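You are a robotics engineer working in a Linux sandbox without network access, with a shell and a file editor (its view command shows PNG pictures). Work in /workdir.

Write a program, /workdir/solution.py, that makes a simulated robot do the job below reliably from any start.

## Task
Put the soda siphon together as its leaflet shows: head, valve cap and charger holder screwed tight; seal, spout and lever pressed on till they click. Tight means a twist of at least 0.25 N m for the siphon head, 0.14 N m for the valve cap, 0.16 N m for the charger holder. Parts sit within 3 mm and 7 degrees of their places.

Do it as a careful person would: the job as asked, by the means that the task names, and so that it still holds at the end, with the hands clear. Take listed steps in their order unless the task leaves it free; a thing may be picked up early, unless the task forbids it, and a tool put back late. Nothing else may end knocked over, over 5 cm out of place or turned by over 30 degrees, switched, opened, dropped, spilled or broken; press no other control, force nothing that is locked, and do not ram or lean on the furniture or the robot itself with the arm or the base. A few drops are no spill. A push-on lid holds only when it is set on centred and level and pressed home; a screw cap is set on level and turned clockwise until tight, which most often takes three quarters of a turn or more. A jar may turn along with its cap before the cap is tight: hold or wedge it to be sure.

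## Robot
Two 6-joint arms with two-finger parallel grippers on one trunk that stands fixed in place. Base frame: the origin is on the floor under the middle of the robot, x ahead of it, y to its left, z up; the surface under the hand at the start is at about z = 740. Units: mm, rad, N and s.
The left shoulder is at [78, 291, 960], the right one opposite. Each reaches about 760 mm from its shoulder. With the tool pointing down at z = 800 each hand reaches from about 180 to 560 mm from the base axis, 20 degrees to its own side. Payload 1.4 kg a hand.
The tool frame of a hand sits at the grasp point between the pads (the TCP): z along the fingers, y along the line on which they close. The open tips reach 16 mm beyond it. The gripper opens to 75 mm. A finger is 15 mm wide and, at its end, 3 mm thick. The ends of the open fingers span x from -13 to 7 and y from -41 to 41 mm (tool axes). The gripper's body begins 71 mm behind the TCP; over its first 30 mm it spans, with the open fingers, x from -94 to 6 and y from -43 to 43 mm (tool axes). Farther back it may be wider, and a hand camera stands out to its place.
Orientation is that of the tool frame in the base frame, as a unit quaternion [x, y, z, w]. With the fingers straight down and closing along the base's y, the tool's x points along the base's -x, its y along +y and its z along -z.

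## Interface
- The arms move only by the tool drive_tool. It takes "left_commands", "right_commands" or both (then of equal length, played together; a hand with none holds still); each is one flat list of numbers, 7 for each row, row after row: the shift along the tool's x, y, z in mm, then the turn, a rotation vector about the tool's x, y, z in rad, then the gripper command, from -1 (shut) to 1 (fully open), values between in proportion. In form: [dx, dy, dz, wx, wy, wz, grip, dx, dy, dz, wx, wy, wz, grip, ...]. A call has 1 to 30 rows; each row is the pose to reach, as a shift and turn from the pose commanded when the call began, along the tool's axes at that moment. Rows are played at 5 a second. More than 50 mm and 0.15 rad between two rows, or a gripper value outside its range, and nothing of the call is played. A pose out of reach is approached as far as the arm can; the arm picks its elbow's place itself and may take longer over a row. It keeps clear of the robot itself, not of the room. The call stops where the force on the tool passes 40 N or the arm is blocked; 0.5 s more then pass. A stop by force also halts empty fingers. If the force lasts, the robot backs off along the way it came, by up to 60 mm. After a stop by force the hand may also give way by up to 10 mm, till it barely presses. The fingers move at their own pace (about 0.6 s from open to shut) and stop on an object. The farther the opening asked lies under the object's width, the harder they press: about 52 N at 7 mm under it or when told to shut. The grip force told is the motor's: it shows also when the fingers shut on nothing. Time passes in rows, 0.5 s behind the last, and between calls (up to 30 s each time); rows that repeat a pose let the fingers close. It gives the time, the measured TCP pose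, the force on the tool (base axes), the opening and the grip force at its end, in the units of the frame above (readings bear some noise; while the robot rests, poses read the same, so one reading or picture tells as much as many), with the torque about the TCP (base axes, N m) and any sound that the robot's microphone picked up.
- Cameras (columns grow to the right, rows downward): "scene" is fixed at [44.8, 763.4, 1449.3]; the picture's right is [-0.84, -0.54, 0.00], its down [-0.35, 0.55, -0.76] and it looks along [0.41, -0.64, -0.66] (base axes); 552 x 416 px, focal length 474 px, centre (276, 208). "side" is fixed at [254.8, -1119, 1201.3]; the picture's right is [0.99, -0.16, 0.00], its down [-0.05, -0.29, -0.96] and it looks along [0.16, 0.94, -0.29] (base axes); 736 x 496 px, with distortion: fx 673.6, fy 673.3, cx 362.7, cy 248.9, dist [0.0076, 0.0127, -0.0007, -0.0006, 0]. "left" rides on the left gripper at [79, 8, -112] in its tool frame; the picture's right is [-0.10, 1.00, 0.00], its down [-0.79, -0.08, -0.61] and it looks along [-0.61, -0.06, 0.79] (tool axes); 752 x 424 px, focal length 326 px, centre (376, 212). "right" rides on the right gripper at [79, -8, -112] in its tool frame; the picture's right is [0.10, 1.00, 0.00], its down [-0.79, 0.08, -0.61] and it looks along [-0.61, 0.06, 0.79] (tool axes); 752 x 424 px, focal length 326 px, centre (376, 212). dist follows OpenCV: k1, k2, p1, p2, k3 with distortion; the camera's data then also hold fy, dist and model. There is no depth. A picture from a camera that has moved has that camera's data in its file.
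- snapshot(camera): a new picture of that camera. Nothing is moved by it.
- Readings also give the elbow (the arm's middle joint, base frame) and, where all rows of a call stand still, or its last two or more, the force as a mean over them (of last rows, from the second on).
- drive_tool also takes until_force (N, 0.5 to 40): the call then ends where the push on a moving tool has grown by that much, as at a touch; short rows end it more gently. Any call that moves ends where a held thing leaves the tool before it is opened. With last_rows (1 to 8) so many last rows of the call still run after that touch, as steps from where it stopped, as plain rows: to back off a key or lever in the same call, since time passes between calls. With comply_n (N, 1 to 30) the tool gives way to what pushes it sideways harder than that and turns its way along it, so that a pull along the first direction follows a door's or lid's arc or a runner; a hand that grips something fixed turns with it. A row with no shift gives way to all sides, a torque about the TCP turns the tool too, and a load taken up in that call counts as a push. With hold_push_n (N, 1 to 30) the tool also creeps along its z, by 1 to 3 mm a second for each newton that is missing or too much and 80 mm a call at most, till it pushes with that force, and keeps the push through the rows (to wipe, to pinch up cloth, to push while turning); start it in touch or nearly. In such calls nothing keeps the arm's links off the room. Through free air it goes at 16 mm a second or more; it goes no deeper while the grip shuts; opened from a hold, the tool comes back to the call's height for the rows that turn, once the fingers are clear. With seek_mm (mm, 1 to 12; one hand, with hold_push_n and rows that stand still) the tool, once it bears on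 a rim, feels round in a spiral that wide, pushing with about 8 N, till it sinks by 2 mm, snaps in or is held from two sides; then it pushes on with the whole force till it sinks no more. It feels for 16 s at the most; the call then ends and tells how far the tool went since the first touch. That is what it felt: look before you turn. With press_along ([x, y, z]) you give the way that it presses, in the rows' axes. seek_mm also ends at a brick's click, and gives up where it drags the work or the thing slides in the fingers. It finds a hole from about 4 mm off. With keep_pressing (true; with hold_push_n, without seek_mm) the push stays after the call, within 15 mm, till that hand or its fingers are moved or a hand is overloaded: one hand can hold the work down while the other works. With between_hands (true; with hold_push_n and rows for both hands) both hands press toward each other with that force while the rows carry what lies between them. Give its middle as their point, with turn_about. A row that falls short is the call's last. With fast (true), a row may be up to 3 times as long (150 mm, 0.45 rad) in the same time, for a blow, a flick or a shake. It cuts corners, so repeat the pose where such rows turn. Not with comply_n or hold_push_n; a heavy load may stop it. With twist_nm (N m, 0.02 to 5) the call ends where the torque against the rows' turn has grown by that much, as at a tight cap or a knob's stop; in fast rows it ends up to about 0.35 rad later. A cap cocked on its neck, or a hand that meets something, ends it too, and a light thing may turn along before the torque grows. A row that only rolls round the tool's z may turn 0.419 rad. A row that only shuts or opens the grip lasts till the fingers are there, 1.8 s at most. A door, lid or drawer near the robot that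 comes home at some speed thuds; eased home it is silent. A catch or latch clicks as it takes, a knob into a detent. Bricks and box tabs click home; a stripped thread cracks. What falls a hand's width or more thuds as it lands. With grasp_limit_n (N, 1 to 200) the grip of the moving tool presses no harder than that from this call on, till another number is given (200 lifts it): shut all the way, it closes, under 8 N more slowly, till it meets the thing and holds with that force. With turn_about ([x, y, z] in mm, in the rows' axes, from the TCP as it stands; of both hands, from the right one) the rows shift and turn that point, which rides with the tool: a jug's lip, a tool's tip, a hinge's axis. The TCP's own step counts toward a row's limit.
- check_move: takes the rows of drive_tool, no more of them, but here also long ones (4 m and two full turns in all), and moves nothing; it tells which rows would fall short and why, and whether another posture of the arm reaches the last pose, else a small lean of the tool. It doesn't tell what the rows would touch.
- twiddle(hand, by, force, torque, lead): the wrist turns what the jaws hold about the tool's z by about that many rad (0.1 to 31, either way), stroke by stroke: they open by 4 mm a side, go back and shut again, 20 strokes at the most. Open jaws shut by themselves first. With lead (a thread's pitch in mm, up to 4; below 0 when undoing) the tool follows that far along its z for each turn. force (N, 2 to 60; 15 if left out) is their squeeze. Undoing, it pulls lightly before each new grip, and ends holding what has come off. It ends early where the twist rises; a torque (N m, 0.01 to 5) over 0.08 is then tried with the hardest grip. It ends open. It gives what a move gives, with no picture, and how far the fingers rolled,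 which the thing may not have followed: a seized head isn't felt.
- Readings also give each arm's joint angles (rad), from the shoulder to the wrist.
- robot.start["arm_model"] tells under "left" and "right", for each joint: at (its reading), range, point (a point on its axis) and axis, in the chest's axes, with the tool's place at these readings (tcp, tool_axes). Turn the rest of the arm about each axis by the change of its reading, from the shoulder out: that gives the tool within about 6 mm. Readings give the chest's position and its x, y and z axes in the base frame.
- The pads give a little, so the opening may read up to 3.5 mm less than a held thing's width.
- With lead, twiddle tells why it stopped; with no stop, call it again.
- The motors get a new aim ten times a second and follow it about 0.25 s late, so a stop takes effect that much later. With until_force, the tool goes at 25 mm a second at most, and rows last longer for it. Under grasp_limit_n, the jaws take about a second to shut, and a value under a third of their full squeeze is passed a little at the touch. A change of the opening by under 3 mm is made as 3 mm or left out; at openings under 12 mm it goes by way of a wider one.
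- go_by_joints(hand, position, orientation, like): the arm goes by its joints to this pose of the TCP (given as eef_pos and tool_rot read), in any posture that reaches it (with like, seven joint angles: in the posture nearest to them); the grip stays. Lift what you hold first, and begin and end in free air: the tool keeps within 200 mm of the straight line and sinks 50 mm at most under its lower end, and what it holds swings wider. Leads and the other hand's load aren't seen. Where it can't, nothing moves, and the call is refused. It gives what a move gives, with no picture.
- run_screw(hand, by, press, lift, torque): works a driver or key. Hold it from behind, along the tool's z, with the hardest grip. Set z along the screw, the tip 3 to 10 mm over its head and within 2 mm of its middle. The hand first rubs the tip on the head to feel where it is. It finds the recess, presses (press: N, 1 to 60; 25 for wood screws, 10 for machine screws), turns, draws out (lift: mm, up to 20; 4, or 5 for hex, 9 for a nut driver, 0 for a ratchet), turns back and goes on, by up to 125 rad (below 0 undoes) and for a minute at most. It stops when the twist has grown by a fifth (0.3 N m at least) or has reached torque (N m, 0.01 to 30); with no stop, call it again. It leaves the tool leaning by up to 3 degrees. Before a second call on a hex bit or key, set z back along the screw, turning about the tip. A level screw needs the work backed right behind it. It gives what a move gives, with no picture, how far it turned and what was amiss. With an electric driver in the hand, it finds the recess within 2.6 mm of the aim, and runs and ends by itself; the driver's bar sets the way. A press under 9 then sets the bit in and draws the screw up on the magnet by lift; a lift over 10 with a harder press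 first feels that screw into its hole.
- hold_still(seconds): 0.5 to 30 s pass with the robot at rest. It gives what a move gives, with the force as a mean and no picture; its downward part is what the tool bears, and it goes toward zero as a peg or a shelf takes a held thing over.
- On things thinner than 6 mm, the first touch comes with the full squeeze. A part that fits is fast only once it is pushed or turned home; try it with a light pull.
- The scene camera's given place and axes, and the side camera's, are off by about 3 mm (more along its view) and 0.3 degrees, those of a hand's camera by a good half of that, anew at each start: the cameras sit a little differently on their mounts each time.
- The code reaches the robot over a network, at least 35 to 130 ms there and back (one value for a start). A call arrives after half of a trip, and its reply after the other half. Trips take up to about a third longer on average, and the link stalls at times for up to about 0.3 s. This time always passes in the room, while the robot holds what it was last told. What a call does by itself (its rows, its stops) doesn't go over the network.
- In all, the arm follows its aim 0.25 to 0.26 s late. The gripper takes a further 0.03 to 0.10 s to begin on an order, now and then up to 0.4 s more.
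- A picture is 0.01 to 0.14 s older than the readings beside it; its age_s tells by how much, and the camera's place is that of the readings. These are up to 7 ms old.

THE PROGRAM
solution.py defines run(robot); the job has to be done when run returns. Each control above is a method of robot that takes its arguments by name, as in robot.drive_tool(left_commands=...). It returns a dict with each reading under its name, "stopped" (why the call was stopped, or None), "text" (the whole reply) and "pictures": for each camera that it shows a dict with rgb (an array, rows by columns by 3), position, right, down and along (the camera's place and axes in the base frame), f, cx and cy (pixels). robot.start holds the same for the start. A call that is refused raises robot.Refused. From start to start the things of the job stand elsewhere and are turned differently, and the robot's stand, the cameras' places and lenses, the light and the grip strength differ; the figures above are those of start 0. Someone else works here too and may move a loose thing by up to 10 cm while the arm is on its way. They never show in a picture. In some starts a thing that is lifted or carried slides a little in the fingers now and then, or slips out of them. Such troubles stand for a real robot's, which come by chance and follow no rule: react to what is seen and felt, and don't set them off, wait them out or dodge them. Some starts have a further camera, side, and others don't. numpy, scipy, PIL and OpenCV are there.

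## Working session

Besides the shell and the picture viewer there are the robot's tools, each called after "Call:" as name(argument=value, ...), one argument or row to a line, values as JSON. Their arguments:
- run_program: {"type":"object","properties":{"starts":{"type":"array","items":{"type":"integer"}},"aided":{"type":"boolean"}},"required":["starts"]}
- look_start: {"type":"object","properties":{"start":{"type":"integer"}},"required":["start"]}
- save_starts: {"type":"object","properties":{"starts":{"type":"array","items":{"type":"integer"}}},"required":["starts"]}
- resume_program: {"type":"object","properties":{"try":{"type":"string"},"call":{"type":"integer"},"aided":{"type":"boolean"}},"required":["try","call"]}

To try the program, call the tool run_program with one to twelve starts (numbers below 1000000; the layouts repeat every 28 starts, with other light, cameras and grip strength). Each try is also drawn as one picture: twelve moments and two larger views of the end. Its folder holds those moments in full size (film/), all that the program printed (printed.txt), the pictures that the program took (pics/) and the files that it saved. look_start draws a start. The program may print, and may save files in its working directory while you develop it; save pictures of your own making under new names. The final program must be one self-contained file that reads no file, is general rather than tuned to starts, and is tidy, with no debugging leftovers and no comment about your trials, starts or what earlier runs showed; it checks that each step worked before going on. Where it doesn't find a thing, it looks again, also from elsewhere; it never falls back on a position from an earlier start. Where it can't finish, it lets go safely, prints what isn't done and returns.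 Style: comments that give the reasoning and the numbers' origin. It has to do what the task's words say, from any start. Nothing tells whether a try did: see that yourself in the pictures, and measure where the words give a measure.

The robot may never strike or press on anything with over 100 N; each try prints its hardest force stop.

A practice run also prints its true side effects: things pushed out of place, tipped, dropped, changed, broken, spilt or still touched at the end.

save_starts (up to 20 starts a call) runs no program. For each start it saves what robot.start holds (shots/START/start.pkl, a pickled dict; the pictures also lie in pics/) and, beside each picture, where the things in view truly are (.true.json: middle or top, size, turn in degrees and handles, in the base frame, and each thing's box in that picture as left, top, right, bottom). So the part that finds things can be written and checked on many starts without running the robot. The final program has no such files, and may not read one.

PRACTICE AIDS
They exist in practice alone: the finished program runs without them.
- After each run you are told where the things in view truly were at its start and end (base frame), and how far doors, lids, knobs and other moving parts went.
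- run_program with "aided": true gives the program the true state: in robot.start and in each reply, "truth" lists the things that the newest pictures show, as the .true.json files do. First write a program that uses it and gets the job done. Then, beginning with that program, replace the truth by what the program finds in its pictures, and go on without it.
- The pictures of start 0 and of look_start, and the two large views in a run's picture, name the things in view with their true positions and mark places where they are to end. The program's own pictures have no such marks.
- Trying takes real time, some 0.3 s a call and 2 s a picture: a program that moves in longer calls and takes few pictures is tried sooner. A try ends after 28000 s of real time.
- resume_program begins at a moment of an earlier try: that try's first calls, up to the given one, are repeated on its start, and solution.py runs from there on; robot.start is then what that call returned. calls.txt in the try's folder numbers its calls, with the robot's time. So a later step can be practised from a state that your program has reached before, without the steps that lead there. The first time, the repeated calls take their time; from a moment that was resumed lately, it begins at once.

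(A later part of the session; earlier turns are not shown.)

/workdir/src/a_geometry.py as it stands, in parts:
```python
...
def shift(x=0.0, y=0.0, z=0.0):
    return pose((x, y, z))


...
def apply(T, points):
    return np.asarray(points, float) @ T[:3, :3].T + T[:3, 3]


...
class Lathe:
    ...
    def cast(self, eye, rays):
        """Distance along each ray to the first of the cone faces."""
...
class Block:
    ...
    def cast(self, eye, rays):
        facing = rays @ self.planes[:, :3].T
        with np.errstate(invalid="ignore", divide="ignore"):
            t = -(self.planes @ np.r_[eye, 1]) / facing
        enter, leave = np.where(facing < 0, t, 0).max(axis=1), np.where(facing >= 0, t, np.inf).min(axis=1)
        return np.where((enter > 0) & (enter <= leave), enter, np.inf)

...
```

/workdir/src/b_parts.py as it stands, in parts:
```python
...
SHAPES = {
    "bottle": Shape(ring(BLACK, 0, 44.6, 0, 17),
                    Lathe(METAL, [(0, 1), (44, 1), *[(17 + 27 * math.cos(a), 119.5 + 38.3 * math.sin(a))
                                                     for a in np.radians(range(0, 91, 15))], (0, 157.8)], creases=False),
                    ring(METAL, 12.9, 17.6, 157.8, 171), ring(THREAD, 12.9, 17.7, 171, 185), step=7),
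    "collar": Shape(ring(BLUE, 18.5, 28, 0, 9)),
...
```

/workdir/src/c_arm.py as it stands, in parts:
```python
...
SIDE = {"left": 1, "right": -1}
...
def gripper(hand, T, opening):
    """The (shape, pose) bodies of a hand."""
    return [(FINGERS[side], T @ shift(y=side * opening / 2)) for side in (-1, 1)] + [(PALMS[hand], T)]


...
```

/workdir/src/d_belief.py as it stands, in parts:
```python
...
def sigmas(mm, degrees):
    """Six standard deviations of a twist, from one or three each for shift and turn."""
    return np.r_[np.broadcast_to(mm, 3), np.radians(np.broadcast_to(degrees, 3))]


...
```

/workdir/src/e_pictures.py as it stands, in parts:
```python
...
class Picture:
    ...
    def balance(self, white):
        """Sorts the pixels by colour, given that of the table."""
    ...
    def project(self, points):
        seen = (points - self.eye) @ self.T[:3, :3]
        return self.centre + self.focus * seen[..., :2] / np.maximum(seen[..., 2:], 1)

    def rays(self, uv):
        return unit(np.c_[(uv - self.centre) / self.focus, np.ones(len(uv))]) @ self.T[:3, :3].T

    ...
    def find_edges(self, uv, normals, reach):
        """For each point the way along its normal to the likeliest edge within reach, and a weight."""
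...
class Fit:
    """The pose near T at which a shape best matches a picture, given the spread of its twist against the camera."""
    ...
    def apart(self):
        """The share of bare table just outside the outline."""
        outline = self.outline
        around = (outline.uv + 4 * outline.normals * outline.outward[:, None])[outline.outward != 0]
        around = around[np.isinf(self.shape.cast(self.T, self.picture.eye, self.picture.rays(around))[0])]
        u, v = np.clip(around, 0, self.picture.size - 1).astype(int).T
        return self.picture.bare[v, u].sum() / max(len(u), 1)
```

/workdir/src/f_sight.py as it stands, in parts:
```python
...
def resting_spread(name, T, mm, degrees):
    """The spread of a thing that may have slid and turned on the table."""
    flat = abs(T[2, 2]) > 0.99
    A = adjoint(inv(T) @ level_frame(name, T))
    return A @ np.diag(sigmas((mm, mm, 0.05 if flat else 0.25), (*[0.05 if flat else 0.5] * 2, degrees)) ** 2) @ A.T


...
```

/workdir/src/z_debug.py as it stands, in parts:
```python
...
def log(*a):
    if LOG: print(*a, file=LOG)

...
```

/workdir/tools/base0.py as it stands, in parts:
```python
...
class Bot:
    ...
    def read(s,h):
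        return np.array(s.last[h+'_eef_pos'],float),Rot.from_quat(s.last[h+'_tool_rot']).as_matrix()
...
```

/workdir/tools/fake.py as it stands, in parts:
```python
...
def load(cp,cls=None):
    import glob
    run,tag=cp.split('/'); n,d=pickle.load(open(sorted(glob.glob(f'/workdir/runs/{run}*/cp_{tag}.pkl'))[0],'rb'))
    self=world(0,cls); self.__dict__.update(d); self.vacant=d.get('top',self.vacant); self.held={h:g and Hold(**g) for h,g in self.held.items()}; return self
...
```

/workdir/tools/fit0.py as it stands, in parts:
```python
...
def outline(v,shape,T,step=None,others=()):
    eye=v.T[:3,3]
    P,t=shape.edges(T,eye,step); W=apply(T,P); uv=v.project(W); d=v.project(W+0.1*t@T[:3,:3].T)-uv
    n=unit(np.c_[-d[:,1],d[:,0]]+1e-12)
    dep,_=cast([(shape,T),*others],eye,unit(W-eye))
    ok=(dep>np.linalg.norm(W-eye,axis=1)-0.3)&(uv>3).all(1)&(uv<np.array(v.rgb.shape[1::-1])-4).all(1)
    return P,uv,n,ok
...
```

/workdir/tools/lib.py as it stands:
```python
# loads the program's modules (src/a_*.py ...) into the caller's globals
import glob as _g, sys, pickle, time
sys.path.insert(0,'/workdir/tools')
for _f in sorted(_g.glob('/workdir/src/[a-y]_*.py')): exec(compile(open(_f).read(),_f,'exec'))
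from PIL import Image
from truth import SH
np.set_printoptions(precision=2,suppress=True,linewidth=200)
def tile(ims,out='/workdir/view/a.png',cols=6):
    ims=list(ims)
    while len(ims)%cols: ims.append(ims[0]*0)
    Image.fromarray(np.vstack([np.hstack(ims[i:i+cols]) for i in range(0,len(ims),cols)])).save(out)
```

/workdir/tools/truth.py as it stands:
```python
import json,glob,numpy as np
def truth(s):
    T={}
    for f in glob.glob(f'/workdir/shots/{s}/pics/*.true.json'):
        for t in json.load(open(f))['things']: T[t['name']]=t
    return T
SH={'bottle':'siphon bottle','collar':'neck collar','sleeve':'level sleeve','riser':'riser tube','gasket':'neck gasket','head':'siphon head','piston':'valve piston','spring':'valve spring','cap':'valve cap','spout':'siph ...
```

View /workdir/view/a.png

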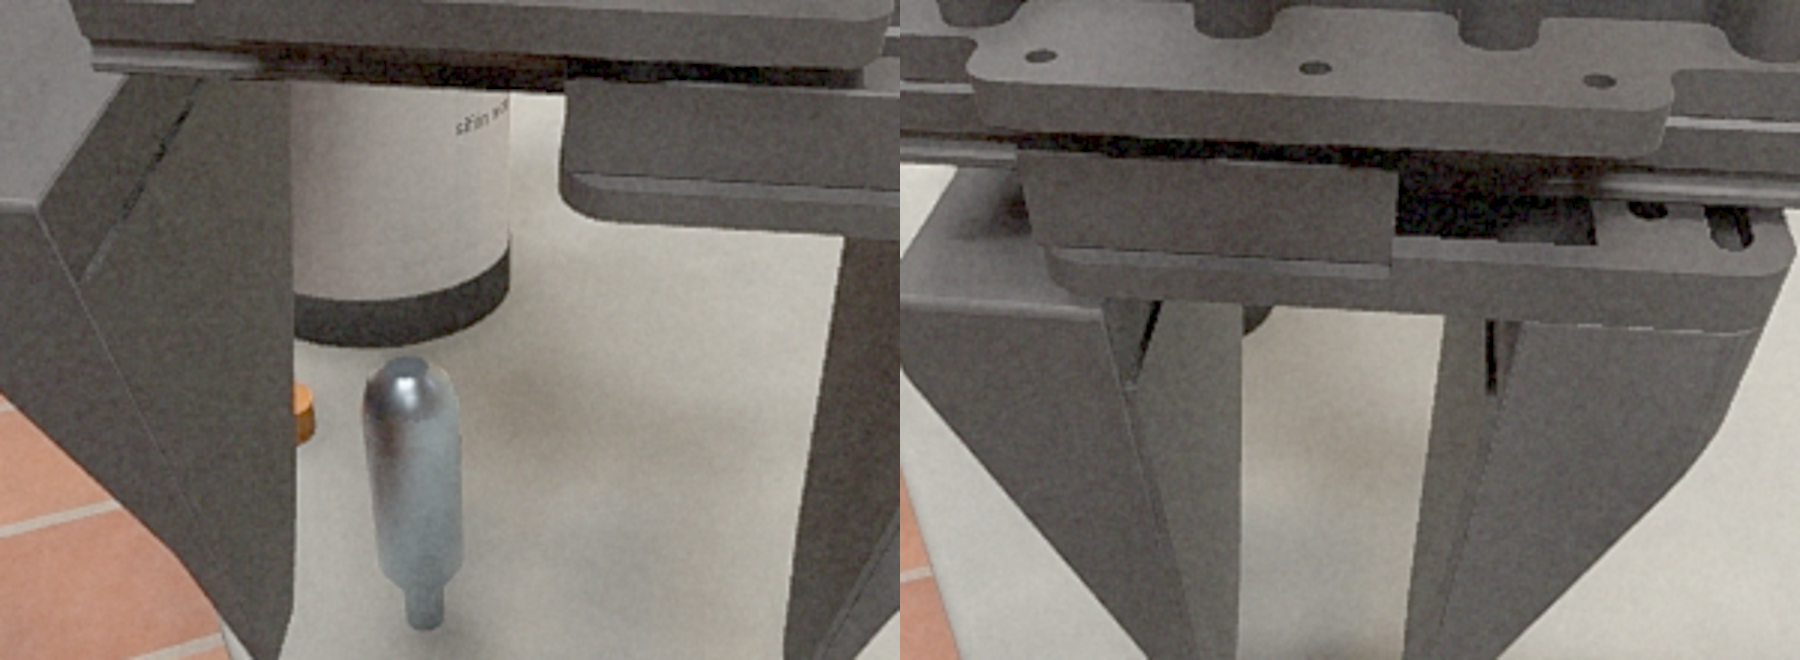

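```bash
cd /workdir && export OPENBLAS_NUM_THREADS=1 && cat > tools/t_seen.py <<'E'
# edge score, tolerant edge score and fill of a part in looks that wanted it: as believed, and moved aside (false place)
exec(open('/workdir/tools/fake.py').read())
import glob,re
def pic(run,n):
    d=pickle.load(open(f'{run}/o{n:04d}.pkl','rb')); p=Picture(dict(rgb=np.array(Image.open(f'{run}/r{n:04d}.png').convert('RGB')),f=326.2,cx=376,cy=212),d[1]); p.balance(d[7]); return p,d
def fill(f):
    p=f.picture; lo,hi=f.outline.uv.min(0),f.outline.uv.max(0); uv=np.mgrid[int(lo[0]):int(hi[0]):2,int(lo[1]):int(hi[1]):2].reshape(2,-1).T
    if not len(uv): return 0
    d=f.shape.cast(f.T,p.eye,p.rays(uv))[0]; ins=d<cast(f.others,p.eye,p.rays(uv))[0]; u,v=uv[ins].T
    return 1-p.bare[v,u].mean()
name=sys.argv[1]; R=[]
for run in sorted(sum([glob.glob(f'/workdir/runs/{r}*') for r in sys.argv[2:]],[])):
    on=False
    for l in open(run+'/log.txt'):
        if l.startswith('>> '): on=l.startswith('>> pick '+name)
        if 'grasp_limit' in l: on=False
        if on and ' look ' in l:
            n=int(l.split()[0][1:]); p,d=pic(run,n); T=d[2][name]
            others=[(SHAPES[m],d[2][m]) for m in d[2] if m!=name]+[b for h in SIDE for b in gripper(h,*d[3][h])]
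            out=[]
            for off in ((0,0),(12,5),(-6,-14),(0,45)):
                S=shift(*off,0)@T; f=Fit(p,SHAPES[name],S,resting_spread(name,S,2,2)+np.diag(sigmas(.7,.3)**2),others)
                if len(f.outline)<8: out.append((np.nan,)*4); continue
                uv=p.project(apply(f.T,f.outline.points)); way,found=p.find_edges(uv,f.outline.normals,2.5)
                out.append((f.edges,np.average(found*(np.abs(way)<1.8),weights=f.outline.weight),fill(f),f.apart()))
            R.append(out); 
            if d[4].get(name) is False or out[0][0]<.58: print(run[-13:],n,d[4].get(name),*[np.round(o,2) for o in out])
R=np.array(R); print(name,len(R),'true pct 5/50',np.nanpercentile(R[:,0],(5,50),axis=0).round(2).tolist(),'false pct 50/95/100',np.nanpercentile(R[:,1:].reshape(-1,4),(50,95,100),axis=0).round(2).tolist())
E
python tools/t_seen.py spout 047 048 049; for p in charger spring sleeve; do python tools/t_seen.py $p 048 049; done
```

```text
047_start2924 844 False [0.49 0.67 0.93 0.65] [0.25 0.39 0.58 0.52] [0.25 0.33 0.43 0.45] [0.07 0.1  0.22 0.77]
047_start2924 886 True [0.57 0.72 0.93 0.67] [0.27 0.37 0.51 0.54] [0.29 0.4  0.58 0.53] [0.05 0.1  0.15 0.82]
047_start2924 888 True [0.51 0.69 0.94 0.6 ] [0.29 0.4  0.56 0.51] [0.26 0.39 0.76 0.52] [0.08 0.12 0.21 0.76]
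047_start2933 871 True [0.57 0.75 0.93 0.67] [0.36 0.45 0.58 0.55] [0.3  0.42 0.52 0.51] [0.07 0.09 0.12 0.85]
047_start2933 874 True [0.57 0.67 0.95 0.72] [0.43 0.53 0.74 0.51] [0.33 0.42 0.56 0.47] [0.05 0.08 0.09 0.88]
048_start2942 729 True [0.57 0.75 0.96 0.82] [0.35 0.44 0.5  0.6 ] [0.32 0.45 0.51 0.46] [0.06 0.09 0.13 0.9 ]
048_start2945 1072 True [0.56 0.69 0.97 0.61] [0.37 0.47 0.68 0.52] [0.21 0.3  0.43 0.57] [0.12 0.18 0.18 0.89]
048_start2945 1128 True [0.52 0.69 0.92 0.73] [0.25 0.38 0.51 0.55] [0.26 0.4  0.4  0.49] [0.03 0.03 0.01 0.96]
048_start2947 742 False [0.6  0.82 0.97 0.47] [0.36 0.45 0.67 0.47] [0.34 0.4  0.5  0.55] [0.04 0.07 0.06 0.89]
049_start2955 1243 True [0.53 0.7  0.91 0.59] [0.41 0.53 0.59 0.45] [0.21 0.27 0.37 0.61] [0.09 0.12 0.14 0.9 ]
049_start2965 743 False [0.44 0.65 0.93 0.83] [0.36 0.42 0.54 0.61] [0.16 0.26 0.33 0.62] [0.05 0.06 0.13 0.92]
049_start2965 752 True [0.51 0.66 0.94 0.77] [0.27 0.39 0.55 0.61] [0.21 0.33 0.43 0.59] [0.08 0.13 0.14 0.88]
049_start2965 755 False [0.51 0.77 0.96 0.76] [0.37 0.48 0.49 0.49] [0.17 0.24 0.38 0.63] [0.03 0.08 0.15 0.87]
049_start2965 770 True [0.52 0.79 0.95 0.51] [0.54 0.66 0.81 0.58] [0.32 0.45 0.62 0.46] [0.09 0.16 0.23 0.86]
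049_start2965 785 False [0.45 0.63 0.95 0.79] [0.36 0.48 0.68 0.61] [0.19 0.26 0.35 0.61] [0.09 0.13 0.14 0.9 ]
049_start2965 837 False [0.5  0.63 0.94 0.74] [0.37 0.47 0.69 0.6 ] [0.23 0.32 0.41 0.54] [0.12 0.17 0.16 0.84]
049_start2965 882 True [0.57 0.7  0.94 0.75] [0.37 0.49 0.64 0.63] [0.22 0.3  0.43 0.59] [0.05 0.07 0.12 0.94]
049_start2966 828 True [0.57 0.78 0.95 0.6 ] [0.4  0.49 0.61 0.5 ] [0.18 0.3  0.45 0.64] [0.06 0.09 0.12 0.91]
049_start2966 858 True [0.56 0.71 0.96 0.93] [0.31 0.4  0.43 0.45] [0.4  0.51 0.39 0.47] [0.04 0.07 0.06 0.91]
spout 88 true pct 5/50 [[0.51, 0.67, 0.92, 0.2], [0.66, 0.81, 0.96, 0.61]] false pct 50/95/100 [[0.27, 0.39, 0.52, 0.57], [0.48, 0.64, 0.92, 0.91], [0.58, 0.76, 1.0, 0.99]]
049_start2954 1142 False [0.14 0.25 0.59 0.34] [0.26 0.38 0.79 0.27] [0.15 0.19 0.56 0.23] [0.1  0.24 0.41 0.58]
049_start2971 977 False [0.01 0.02 0.   1.  ] [0.01 0.01 0.   1.  ] [0. 0. 0. 1.] [0.01 0.02 0.03 0.97]
charger 38 true pct 5/50 [[0.65, 0.73, 0.53, 0.41], [0.95, 0.98, 0.64, 0.86]] false pct 50/95/100 [[0.18, 0.26, 0.42, 0.71], [0.95, 0.96, 0.79, 1.0], [1.0, 1.0, 0.96, 1.0]]
048_start2945 768 False [0.05 0.07 0.01 1.  ] [0.02 0.03 0.   1.  ] [0.04 0.06 0.01 1.  ] [0. 0. 0. 1.]
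049_start2955 848 False [0. 0. 0. 1.] [0. 0. 0. 1.] [0. 0. 0. 1.] [0. 0. 0. 1.]
spring 42 true pct 5/50 [[0.59, 0.77, 0.9, 0.47], [0.74, 0.93, 0.96, 0.83]] false pct 50/95/100 [[0.18, 0.22, 0.15, 0.75], [0.45, 0.59, 0.85, 1.0], [0.77, 0.93, 1.0, 1.0]]
048_start2944 146 False [0.05 0.06 0.01 0.79] [0.08 0.09 0.02 0.85] [0.12 0.17 0.12 0.69] [0. 0. 0. 1.]
049_start2956 119 False [0.01 0.02 0.   1.  ] [0.09 0.11 0.03 0.85] [0.01 0.01 0.   1.  ] [0.06 0.08 0.24 0.84]
sleeve 40 true pct 5/50 [[0.7, 0.72, 0.19, 0.26], [0.87, 0.91, 0.33, 0.87]] false pct 50/95/100 [[0.15, 0.2, 0.24, 0.82], [0.81, 0.85, 0.66, 0.98], [0.95, 0.96, 0.8, 1.0]]
```

```bash
cd /workdir; ls; wc -l src/*.py; cat src/j_fasten.py
```

```text
pics
runs
shots
solution.py
src
start0
tools
view
   288 src/a_geometry.py
    92 src/b_parts.py
   149 src/c_arm.py
   143 src/d_belief.py
   222 src/e_pictures.py
   328 src/f_sight.py
   247 src/g_motion.py
   375 src/h_plans.py
   458 src/i_skills.py
   203 src/j_fasten.py
   126 src/k_job.py
    93 src/z_debug.py
  2724 total


# ---------------------------------------------------------------------------
# Screwing and pressing
# ---------------------------------------------------------------------------

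# Where each screwed part is gripped, and the twist (N m) that the task asks for.
THREADS = {"head": (Hold(shift(z=53), 22.4), 0.25), "cap": (Hold(shift(z=11), 32), 0.14),
           "holder": (Hold(shift(z=62), 29.6), 0.16)}
# Where each part that clicks is pressed. Spout and lever are gripped, since they lock at whatever bearing they have
# when they click. The seal ends flush with its ring, so the fingertips, 10 mm apart, just bear on it.
CLICKS = {"spout": Hold(shift(z=13), 15.4, False), "seal": Hold(shift(z=9.7), 10), "lever": Hold(shift(z=39), 15.8, False)}


def from_above(middle, degrees, lean, depth):
    """Tool poses that lean about the pads' line, with the fingertips so deep beyond a point."""
    return pose(middle) @ np.array([turn("z", a) for a in degrees]) @ turn("y", -lean) @ DOWN @ shift(-1, 0, depth - 16)


class Fastener(Fitter):
    def downward(self, hand, force):
        """A push from the fingertips that ends well within the bottle's foot, and so can't tip it."""
        way = self.pose("bottle")[:3, 3] - apply(self.pose(hand), (0, 0, 12))
        return force * unit(way * (0.7, 0.7, 1))

    def stroke(self, name, degrees=None):
        """The cost, hand, first tool pose on the seat, and sweep of the best stroke that turns a screwed part.

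        With degrees, it is the whole siphon that is to turn so far, with this part for a handle.
        """
        hold, options = THREADS[name][0], []
        middle = apply(self.seat(name) @ shift(z=self.height(name) if name in self.seated else 0), hold.frame[:3, 3])
        axis = self.pose("bottle")[:3, 3] if degrees else middle
        sweeps = np.arange(0, min(degrees or 150, 150) + 10, 10)
        turns = pose(axis) @ np.array([turn("z", -a) for a in sweeps]) @ pose(-axis)
        for hand, room in self.rooms(name).items():
            for lean in (10, 15, 20, 25, 35):
                firsts = from_above(middle, range(0, 360, 10), lean, 8)
                poses = turns[:, None] @ firsts
                postures = self.posture(hand, np.array([poses, shift(z=-10) @ poses, poses @ shift(z=-20)]))
                free = leeway(postures).min(axis=0) > 0.08
                clear = [within and room.clearance(T, q, hold.width + 2 * PLAY) > 3
                         for T, q, within in zip(firsts, postures[0, 0], free[0])]
                free &= [np.roll(clear, 0 if degrees else k) for k in range(len(sweeps))]
                sweep = 10 * free.cumprod(axis=0).sum(axis=0) - 10
                if sweep.max() >= min(40, sweeps[-1]):
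                    first = np.flatnonzero(sweep == sweep.max())
                    options.append(((sweeps[-1] - sweep.max()) / 30 + lean / 15, hand,
                                    inv(self.seat(name)) @ firsts[first[len(first) // 2]], sweep.max()))
        return min(options, key=lambda option: option[0], default=(np.inf, None, None, 0))

    def reach(self, name, hand, T, opening):
        """Takes a hand to 20 mm short of a pose on the siphon."""
        if hand is None:
            raise Trouble(f"no hand can get at the {name}")
        self.park(OTHER[hand])
        self.travel(hand, (self.seat if name in SPINS else self.pose)(name) @ T @ shift(z=-20), opening)

    def turn_siphon(self, degrees):
        """Turns the siphon clockwise on the table by its topmost screwed part, which can't come loose that way."""
        name = [name for name in THREADS if name in self.done][-1]
        width = THREADS[name][0].width
        while degrees > 7:
            _, hand, T, sweep = self.stroke(name, degrees)
            self.reach(name, hand, T, width + 2 * PLAY)
            self.close_in(name, hand, inv(self.pose(name)) @ self.seat(name) @ T, width + 2 * PLAY, (20,))
            self.squeeze(name, hand, width, 200)
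            before = self.pose("head")
            turned = self.spin(hand, self.pose("bottle")[:3, 3], min(sweep, degrees))
            self.local["bottle"] = self.local["bottle"] @ turn("z", -turned)
            self.fingers(hand, width + 2 * PLAY)
            self.withdraw(hand, 25)
            self.loosen("bottle", sigmas((3, 3, 0), (0, 0, 5)))
            seen = self.look([hand], name, "head")
            if not (seen.get(name) or seen.get("head")):
                raise self.miss("bottle")
            degrees -= max((-heading((inv(before) @ self.pose("head"))[:3, 0]) + 20) % 360 - 20, 5)

    def screw(self, name):
        """Screws a part down, stroke by stroke. All three threads take three turns."""
        (hold, torque), seat = THREADS[name], SEATS[name]
        _, hand, T, sweep = self.stroke(name)
        self.reach(name, hand, T, hold.width + 2 * PLAY)
        first, total = (self.seat(name) @ T)[:3, :3], 0
        while total < 1500:
            middle = apply(self.pose(name), hold.frame[:3, 3])
            grasp = inv(self.pose(name)) @ pose(middle, first) @ shift(-1, 0, 8 - 16)
            self.close_in(name, hand, grasp, hold.width + 2 * PLAY, (0,) if total else (20, 0))
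            self.squeeze(name, hand, hold.width, 200)
            # Pressed on the table, the bottle stands a twist of 0.025 N m for each newton.
            self.bear(hand, self.downward(hand, 12))
            middle = apply(self.pose(name), hold.frame[:3, 3])
            turned, tight = self.spin(hand, middle, sweep, twist_nm=0.15), False
            if self.last["stopped"]:
                more, tight = self.tighten(hand, middle, torque)
                turned += more
            self.bear(hand, np.zeros(3))
            self.fingers(hand, hold.width + 2 * PLAY)
            sunk = min(seat.loose * turned / 1080, self.height(name))
            self.local[name] = self.local[name] @ shift(z=-sunk) @ turn("z", -turned)
            self.loosen(name, sigmas((0, 0, 0.3), (0, 0, 5)))
            self.unsettle(name, 3 if tight else 2)
            if tight:
                self.withdraw(hand, 25)
            self.look([hand], name, "head")
            if tight and self.height(name) < seat.loose / 2:
                return
            if tight:
                raise Trouble(f"the {name} jams before it is home")
            self.spin(hand, middle, -turned)
            total += max(turned, 30)
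        self.seated.discard(name)
        raise Trouble(f"the thread of the {name} doesn't take")

    def tighten(self, hand, middle, torque):
        """Twists in small steps up to twice the torque. Tells how far that went and whether the torque was reached.

        The joints' friction puts up to 0.15 N m into the reading, and the bottle turns along before it can do harm.
        """
        self.bear(hand, self.downward(hand, 7 + 55 * torque))
        turned, most = 0, 0
        for _ in range(8):
            turned += self.spin(hand, middle, 2)
            most = max(most, self.last[hand + "_ft_torque"][2])
            if most > 2 * torque + 0.1:
                break
        turned += self.spin(hand, middle, -2)
        return turned, most > torque + 0.15

    def pressing(self, name):
        """The cost, hand and tool pose on the seat that suit pressing a part home."""
        hold, options = CLICKS[name], []
        middle = apply(self.seat(name), hold.frame[:3, 3])
        bearings = np.arange(0, 360, 15 if hold.round else 180) + heading(self.seat(name)[:3, 0])
        poses = np.concatenate([from_above(middle, bearings, lean, 0) for lean in range(-15, 36, 5)])
        poses = poses @ (shift(x=-0.3) if hold.round else shift(z=7))
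        line = unit((self.pose("bottle")[:3, 3] - middle) * (0.7, 0.7, 1))
        # A part that has swung on its pin is gripped as it stands, and turned back.
        swung = self.pose(name) @ inv(self.seat(name)) if name in self.seated and not hold.round else pose()
        above, met = shift(z=4) @ poses, shift(z=4) @ swung @ poses
        ways = np.array([above, met, met @ shift(z=-20), above @ shift(z=-20), shift(z=-15) @ poses])
        for hand, room in self.rooms(name).items():
            postures = self.posture(hand, ways)
            # The wrist is soft, so it had best lie on the line of the push.
            wrists = poses[:, :3] @ np.r_[-WRIST_TO_TCP, 1] - middle
            costs = strain(postures, 0.1).max(axis=0) + np.linalg.norm(np.cross(wrists, line), axis=1) / 25
            opening = hold.width + (0 if hold.round else 2 * PLAY)
            cost, index = cheapest(costs + self.whim(len(costs)), lambda k: crowding(min(
                room.clearance(T, q, opening) for T, q in zip(ways[:3, k], postures[:3, k]))), 20)
            if index is not None:
                options.append((cost, hand, inv(self.seat(name)) @ poses[index]))
        return min(options, key=lambda option: option[0], default=(np.inf, None, None))

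    def press(self, name):
        hold, (_, hand, T) = CLICKS[name], self.pressing(name)
        opening = hold.width + (0 if hold.round else 2 * PLAY)
        self.reach(name, hand, T, opening)
        self.watch(hand, apply(self.pose(name), hold.frame[:3, 3]), 25)
        self.unsettle(name, 2)
        self.look([hand, OTHER[hand]], name, "head")
        if hold.round:
            above = shift(z=self.height(name) + 3)
            self.close_in(name, hand, inv(self.pose(name)) @ self.seat(name) @ above @ T, opening, (4,))
            self.step(hand, -3 * UP, 1)
        else:
            self.close_in(name, hand, T, opening, (8,))
            self.squeeze(name, hand, hold.width, 200)
            self.straighten(name, hand)
        self.push(hand)
        self.fingers(hand, opening)
        self.withdraw(hand, 25)
        if self.clicked:
            self.local[name] = self.local[name] @ shift(z=-self.height(name))
        self.loosen(name, sigmas((0.2, 0.2, 1.5), 2))
        self.unsettle(name, 2)
        if not self.clicked:
            self.check(name, [hand, OTHER[hand]])
            raise Trouble(f"the {name} doesn't click")
        self.look([hand, OTHER[hand]], name, "head")

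    def straighten(self, name, hand):
        """Sets a gripped part upright on its pin and turns it to its bearing."""
        for turns in range(5):
            self.loosen(name, sigmas(0.2, (2, 2, 1)))
            self.unsettle(name, 0.5)
            seen = self.look([hand, OTHER[hand]], name, "head").get(name)
            off = gap(self.pose(name), self.seat(name)) * (0, 0, 0, 1, 1, 1)
            if seen and np.abs(off / sigmas(1, (3, 3, 1.5))).max() < 1 + turns / 4:
                return
            straight = nudge(self.pose(name), off)
            self.slide(hand, straight @ inv(self.pose(name)) @ self.pose(hand), 4)
            self.local[name] = inv(self.pose("head")) @ straight
        raise Trouble(f"the {name} doesn't come to point the right way")

    def push(self, hand):
        """Pushes ever harder till something clicks, staying under the robot's force stop at 40 N."""
        start, way = apply(self.pose(hand), (0, 0, 16)), self.downward(hand, 1)
        for force in range(6, 60, 3):
            reply = self.bear(hand, force * way)
            slid = np.linalg.norm((apply(self.pose(hand), (0, 0, 16)) - start)[:2]) > 12
            if self.clicked or slid or reply["stopped"] or np.linalg.norm(reply[hand + "_ft_force"]) > 37:
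                break
        self.bear(hand, np.zeros(3))
```

```bash
cd /workdir; cat src/g_motion.py
```

```text
# ---------------------------------------------------------------------------
# Keeping clear of things, and moving
# ---------------------------------------------------------------------------

class Trouble(Exception):
    """A step didn't go as it should. The caller makes things safe and tries again."""


class NoWay(Trouble):
    """An arm can't get to where it should, and hasn't set out."""


BALL = unit(Shape(box(ROBOT, (-1, 1), (-1, 1), (-1, 1)), step=0.6).skin)
LEVERS = np.array([750, 700, 500, 300, 230, 150])  # the most that a point of the hand moves per rad of each joint
NEAR, FAR = 14.0, 50.0  # clearance beyond this doesn't matter to a hand at work, and to one on its way
PARKED = (300, 430, 1030, 30, 14)


def aimed(hand, x, y, z, yaw, lean):
    """A tool pose of the left hand, or its mirror image for the right one."""
    return shift(x, SIDE[hand] * y, z) @ turn("z", SIDE[hand] * yaw) @ turn("y", -lean) @ DOWN


@functools.cache
def hand_points(hand, opening, coarse):
    """Points over a hand and the margin that each needs: none at the fingertips, 6 mm from the palm back."""
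    points = np.vstack([apply(T, shape.skin) for shape, T in gripper(hand, pose(), opening)])
    tips = points[:, 2] > -25
    points = np.vstack([thinned(points[tips], 6 if coarse else 2.5), thinned(points[~tips], 14 if coarse else 10)])
    return points, np.interp(points[:, 2], (-70, -15), (6, 0))


class Room:
    """All that one arm and its load have to keep clear of, as a cloud of points. The other may yet sink by drop."""

    def __init__(self, sight, hand, *but, drop=0):
        self.sight, self.hand, other = sight, hand, OTHER[hand]
        names = [name for name in sight.things() if name not in but]
        clouds = {name: apply(sight.pose(name), SHAPES[name].skin) for name in names}
        load = [clouds.pop(name) for name in names if sight.root(name) == hand]
        self.load = thinned(apply(inv(sight.pose(hand)), np.vstack(load)), 5) if load else np.zeros((0, 3))
        if other not in but:
            arm = np.vstack([apply(sight.pose(other), hand_points(other, round(sight.opening[other]), False)[0])]
                            + [middle + radius * BALL for middle, radius in zip(*limbs(other, sight.q[other]))]
                            + [clouds.pop(name) for name in names if sight.root(name) == other])
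            clouds[other] = np.vstack([arm - sunk * UP for sunk in np.linspace(0, drop, math.ceil(drop / 15) + 1)])
        self.tree = cKDTree(np.vstack([TRUNK.skin, *clouds.values()]))

    def clearance(self, T, q, opening, travelling=False):
        """The least distance to anything. The table and the load count only for a travelling arm."""
        (points, margins), (middles, radii) = hand_points(self.hand, round(opening), travelling), limbs(self.hand, q)
        if travelling:
            points, margins = np.vstack([points, self.load]), np.r_[margins, np.zeros(len(self.load))]
        points = apply(T, points)
        above, far = min(points[:, 2].min(), (middles[:, 2] - radii).min()) - self.sight.floor, FAR if travelling else NEAR
        gaps = [far, (self.tree.query(points, distance_upper_bound=far + 6)[0] - margins).min(),
                (self.tree.query(middles)[0] - radii).min(), above / 2 if travelling else far * (above > 0.7)]
        if points[:, 0].min() < 220 + far:
            # The robot goes by its readings, and keeps some 20 mm between its trunk and the hand as if that were open.
            read = apply(chain(self.hand, q)[0], hand_points(self.hand, OPEN, True)[0])
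            gaps.append(TRUNK_TREE.query(read, distance_upper_bound=far + 20)[0].min() - 20)
        return min(gaps)

    def clearance_at(self, q):
        T = self.sight.corrected(self.hand, chain(self.hand, q)[0], error_terms(self.hand, q))
        return self.clearance(T, q, self.sight.opening[self.hand], True)

    def route(self, start, end, margins):
        """Joint angles to pass through on a short way that keeps clear, less only near its ends.

        It is sought once for each of the margins, among ever more postures.
        """
        ends = [(q, self.clearance_at(q) - 1.5) for q in (start, end)]
        inmost = min(100, outreach(start) - 10, outreach(end) - 10)

        def slack(q):
            needed = min(margin, *[spare + margin / 400 * np.abs(q - at) @ LEVERS for at, spare in ends])
            return min(self.clearance_at(q) - needed, outreach(q) - inmost)

        def passable(a, b):
            if any(slack(a + (b - a) * share) < 0 for share in (0.15, 0.5, 0.85, 0.05, 0.3, 0.7)):
                return False
            way, length = 0, np.abs(b - a) @ LEVERS + 1e-6
            while way < length:
                spare = slack(a + (b - a) * way / length)
                if spare < 0:
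                    return False
                way += spare + 8
            return True

        nodes, fresh, chance = [start, end], [joints(self.hand, aimed(self.hand, *PARKED))], self.sight.chance
        for q, up, back in itertools.product((start, end), (0, 60, 140), (0, 30, 70)):
            fresh.append(joints(self.hand, shift(z=up) @ chain(self.hand, q)[0] @ shift(z=-back)))
        known = {}
        for margin in margins:
            # The wrist's joints may meet their stops 0.1 rad before their readings do.
            nodes += [q for q in np.clip(fresh, JOINT_LOW + 0.14, JOINT_HIGH - 0.14)
                      if q[2] > FOREARM_BEND + 0.15 and chain(self.hand, q)[0][0, 3] > 170 and slack(q) > 0]
            cost = np.linalg.norm((np.array(nodes)[:, None] - nodes) * LEVERS, axis=2) + 80
            while True:
                total, before = dijkstra(cost, indices=1, return_predecessors=True)
                if np.isinf(total[0]):
                    break
                path = [0]
                while path[-1] != 1:
                    path.append(before[path[-1]])
                # The first and the last leg are the likeliest to be barred.
                legs = list(zip(path, path[1:]))
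                for i, j in [legs[0], legs[-1][::-1], *legs[1:-1]]:
                    key = (min(i, j), max(i, j), margin)
                    if key not in known:
                        known[key] = passable(nodes[i], nodes[j])
                    if not known[key]:
                        cost[i, j] = cost[j, i] = np.inf
                        break
                else:
                    return [nodes[i] for i in path]
            fresh = [start + (end - start) * share + chance.normal(0, 0.2 if share in (0, 1) else 0.4, 6)
                     for share in (*[0, 1] * 10, *chance.random(15))]
        raise NoWay(f"there is no clear way for the {self.hand} arm")


class Arms(Sight):
    """Moves the hands to where they are truly wanted, as far as the arms' errors are known."""

    def __init__(self, robot):
        super().__init__()
        self.robot, self.grip, self.chance = robot, dict.fromkeys(SIDE, OPEN), np.random.default_rng(0)
        self.force = {hand: np.zeros(3) for hand in SIDE}  # what each hand is made to push with
        self.floor = TABLE + 185  # till the table has been seen, the bottle may stand anywhere
        self.clicked = False
        self.take(robot.start)

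    def take(self, reply):
        self.last = reply
        self.clicked |= any(sound in reply.get("heard", "") for sound in ("snap", "click"))
        for hand in SIDE:
            T = pose(reply[hand + "_eef_pos"], Rotation.from_quat(reply[hand + "_tool_rot"]).as_matrix())
            self.note(hand, T, np.delete(reply[hand + "_joint angles"], 2))
            self.opening[hand] = reply[hand + "_gripper_width"]
        return reply

    def snap(self, hand):
        return self.develop(hand, self.robot.snapshot(camera=hand)["pictures"][hand])

    def play(self, hand, readings, force=None, **options):
        """Sends the tool through poses as it reads them, and changes its push to a force on the way.

        The poses count from the present reading, so a sag or a push stays.
        """
        forces = np.linspace(self.force[hand], self.force[hand] if force is None else force, len(readings) + 1)
        sent, *goals = [leading(hand, T, push) for T, push in zip([self.read[hand], *readings], forces)]
        grip = 2 * self.grip[hand] / OPEN - 1
        rows = [float(value) for T in inv(sent) @ goals for value in (*T[:3, 3], *rotvec(T), grip)]
        reply = self.take(self.robot.drive_tool(**{hand + "_commands": rows}, **options))
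        # After a stop the robot commands the pose that it reads, which ends any push.
        self.force[hand] = forces[-1] * (not reply["stopped"])
        return reply

    def bear(self, hand, force):
        """Pushes with a force on what the hand touches or holds."""
        return self.play(hand, [self.read[hand]] * (2 + int(np.linalg.norm(force - self.force[hand]) / 3)), force)

    def follow(self, hand, way, pace):
        """Follows a way (from 0..1 to a reading) at so many mm a row, easing in and out; nothing may stop it."""
        marks = [way(share) for share in np.linspace(0, 1, 9)]
        steps = np.array([gap(a, b) for a, b in zip(marks, marks[1:])]).reshape(-1, 2, 3)
        count = int(8 * (np.linalg.norm(steps, axis=2) / (pace, 0.0028 * pace)).max() * np.pi / 2) + 1
        shares = np.r_[(1 - np.cos(np.linspace(0, np.pi, count + 1))) / 2, 1]
        for rows in np.array_split(np.arange(1, len(shares)), len(shares) // 24 + 1):
            poses = np.array([way(share) for share in shares[rows[0] - 1:rows[-1] + 1]])
            reply = self.play(hand, poses[1:])
            if reply["stopped"]:
                raise Trouble(f"the {hand} arm was stopped")
            if np.linalg.norm(gap(self.read[hand], poses[-1])[:3]) > 25:
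                # The soft wrist may be held back by centimetres without a stop; the rows are then taken back.
                if "out of reach" not in reply["text"]:
                    self.play(hand, self.read[hand] @ inv(poses[-1]) @ poses[-2::-1])
                raise Trouble(f"the {hand} arm was held back")

    def slide(self, hand, goal, pace=20.0):
        """Moves the tool along a straight line."""
        start = self.pose(hand)
        if min(leeway(self.posture(hand, blend(start, goal, share))) for share in (0.5, 1)) < -0.03:
            raise Trouble(f"the {hand} arm can't reach where it should")
        self.follow(hand, lambda share: self.reading_for(hand, blend(start, goal, share)), pace)

    def thread(self, hand, poses, pace):
        """Moves the tool through poses that lie close together."""
        marks = np.cumsum([0] + [np.linalg.norm(gap(a, b)[:3]) + 0.1 for a, b in zip(poses, poses[1:])])

        def way(share):
            index, rest = divmod(min(np.interp(share, marks / marks[-1], range(len(poses))), len(poses) - 1.001), 1)
            return self.reading_for(hand, blend(poses[int(index)], poses[int(index) + 1], rest))

        self.follow(hand, way, pace)

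    def withdraw(self, hand, far):
        """Draws the tool straight back, as much of the way as the arm can."""
        goals = self.pose(hand) @ np.array([shift(z=-back) for back in np.linspace(0, far, 8)])
        self.slide(hand, goals[np.cumprod(leeway(self.posture(hand, goals[1:])) > -0.015).sum()])

    def step(self, hand, way, pace=3.0, **options):
        """Shifts the tool from where it was last sent, without turning it."""
        count = min(int(np.linalg.norm(way) / pace) + 1, 28)
        shares = [*np.arange(1, count + 1) / count, 1]
        return self.play(hand, [pose(share * np.array(way)) @ self.read[hand] for share in shares], **options)

    def spin(self, hand, middle, degrees, **options):
        """Turns the tool clockwise about an upright axis; tells how far it went."""
        start = self.pose(hand)
        self.play(hand, [self.reading_for(hand, pose(middle) @ turn("z", -a) @ pose(-middle) @ start)
                         for a in np.linspace(0, degrees, int(abs(degrees) / 6) + 2)[1:]], **options)
        return -math.degrees(gap(start, self.pose(hand))[5])

    def settle(self, hand, goal, point=(0, 0, 12), within=0.5):
        """Brings a point of the tool near its goal.

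        Friction lets each move land some 0.4 mm off by chance, so only a share of each miss is made up for.
        """
        for _ in range(6):
            miss = apply(goal, point) - apply(self.pose(hand), point)
            if np.linalg.norm(miss * (1, 1, 0.6)) < within:
                break
            self.step(hand, miss * np.interp(np.linalg.norm(miss), (1, 3), (0.5, 0.9)))

    def travel(self, hand, goal, opening=None, margins=(20, 20, 20, 13, 13, 13, 9, 9)):
        """Takes the tool to a goal by a way that is clear, and sets the fingers at whichever end there is room."""
        end, room = joints(hand, self.reading_for(hand, goal)), Room(self, hand)
        if leeway(end) < -0.02:
            raise NoWay(f"the {hand} arm can't reach where it should")
        here, behind = (room.clearance_at(joints(hand, self.read[hand] @ shift(z=-back))) for back in (0, 35))
        if not len(room.load) and here < 8 and behind > here + 3:
            self.withdraw(hand, 35)
        if opening and opening != self.grip[hand] and room.clearance(self.pose(hand), self.q[hand], opening, True) > 8:
            self.fingers(hand, opening)
        for b in room.route(joints(hand, self.read[hand]), end, margins)[1:]:
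            a = joints(hand, self.read[hand])
            self.follow(hand, lambda share: chain(hand, a + (b - a) * share)[0], 40.0)
        if opening and opening != self.grip[hand]:
            self.fingers(hand, opening)

    def fingers(self, hand, opening, **options):
        self.grip[hand] = min(opening, OPEN)
        self.play(hand, [self.read[hand]] * 3, **options)
```

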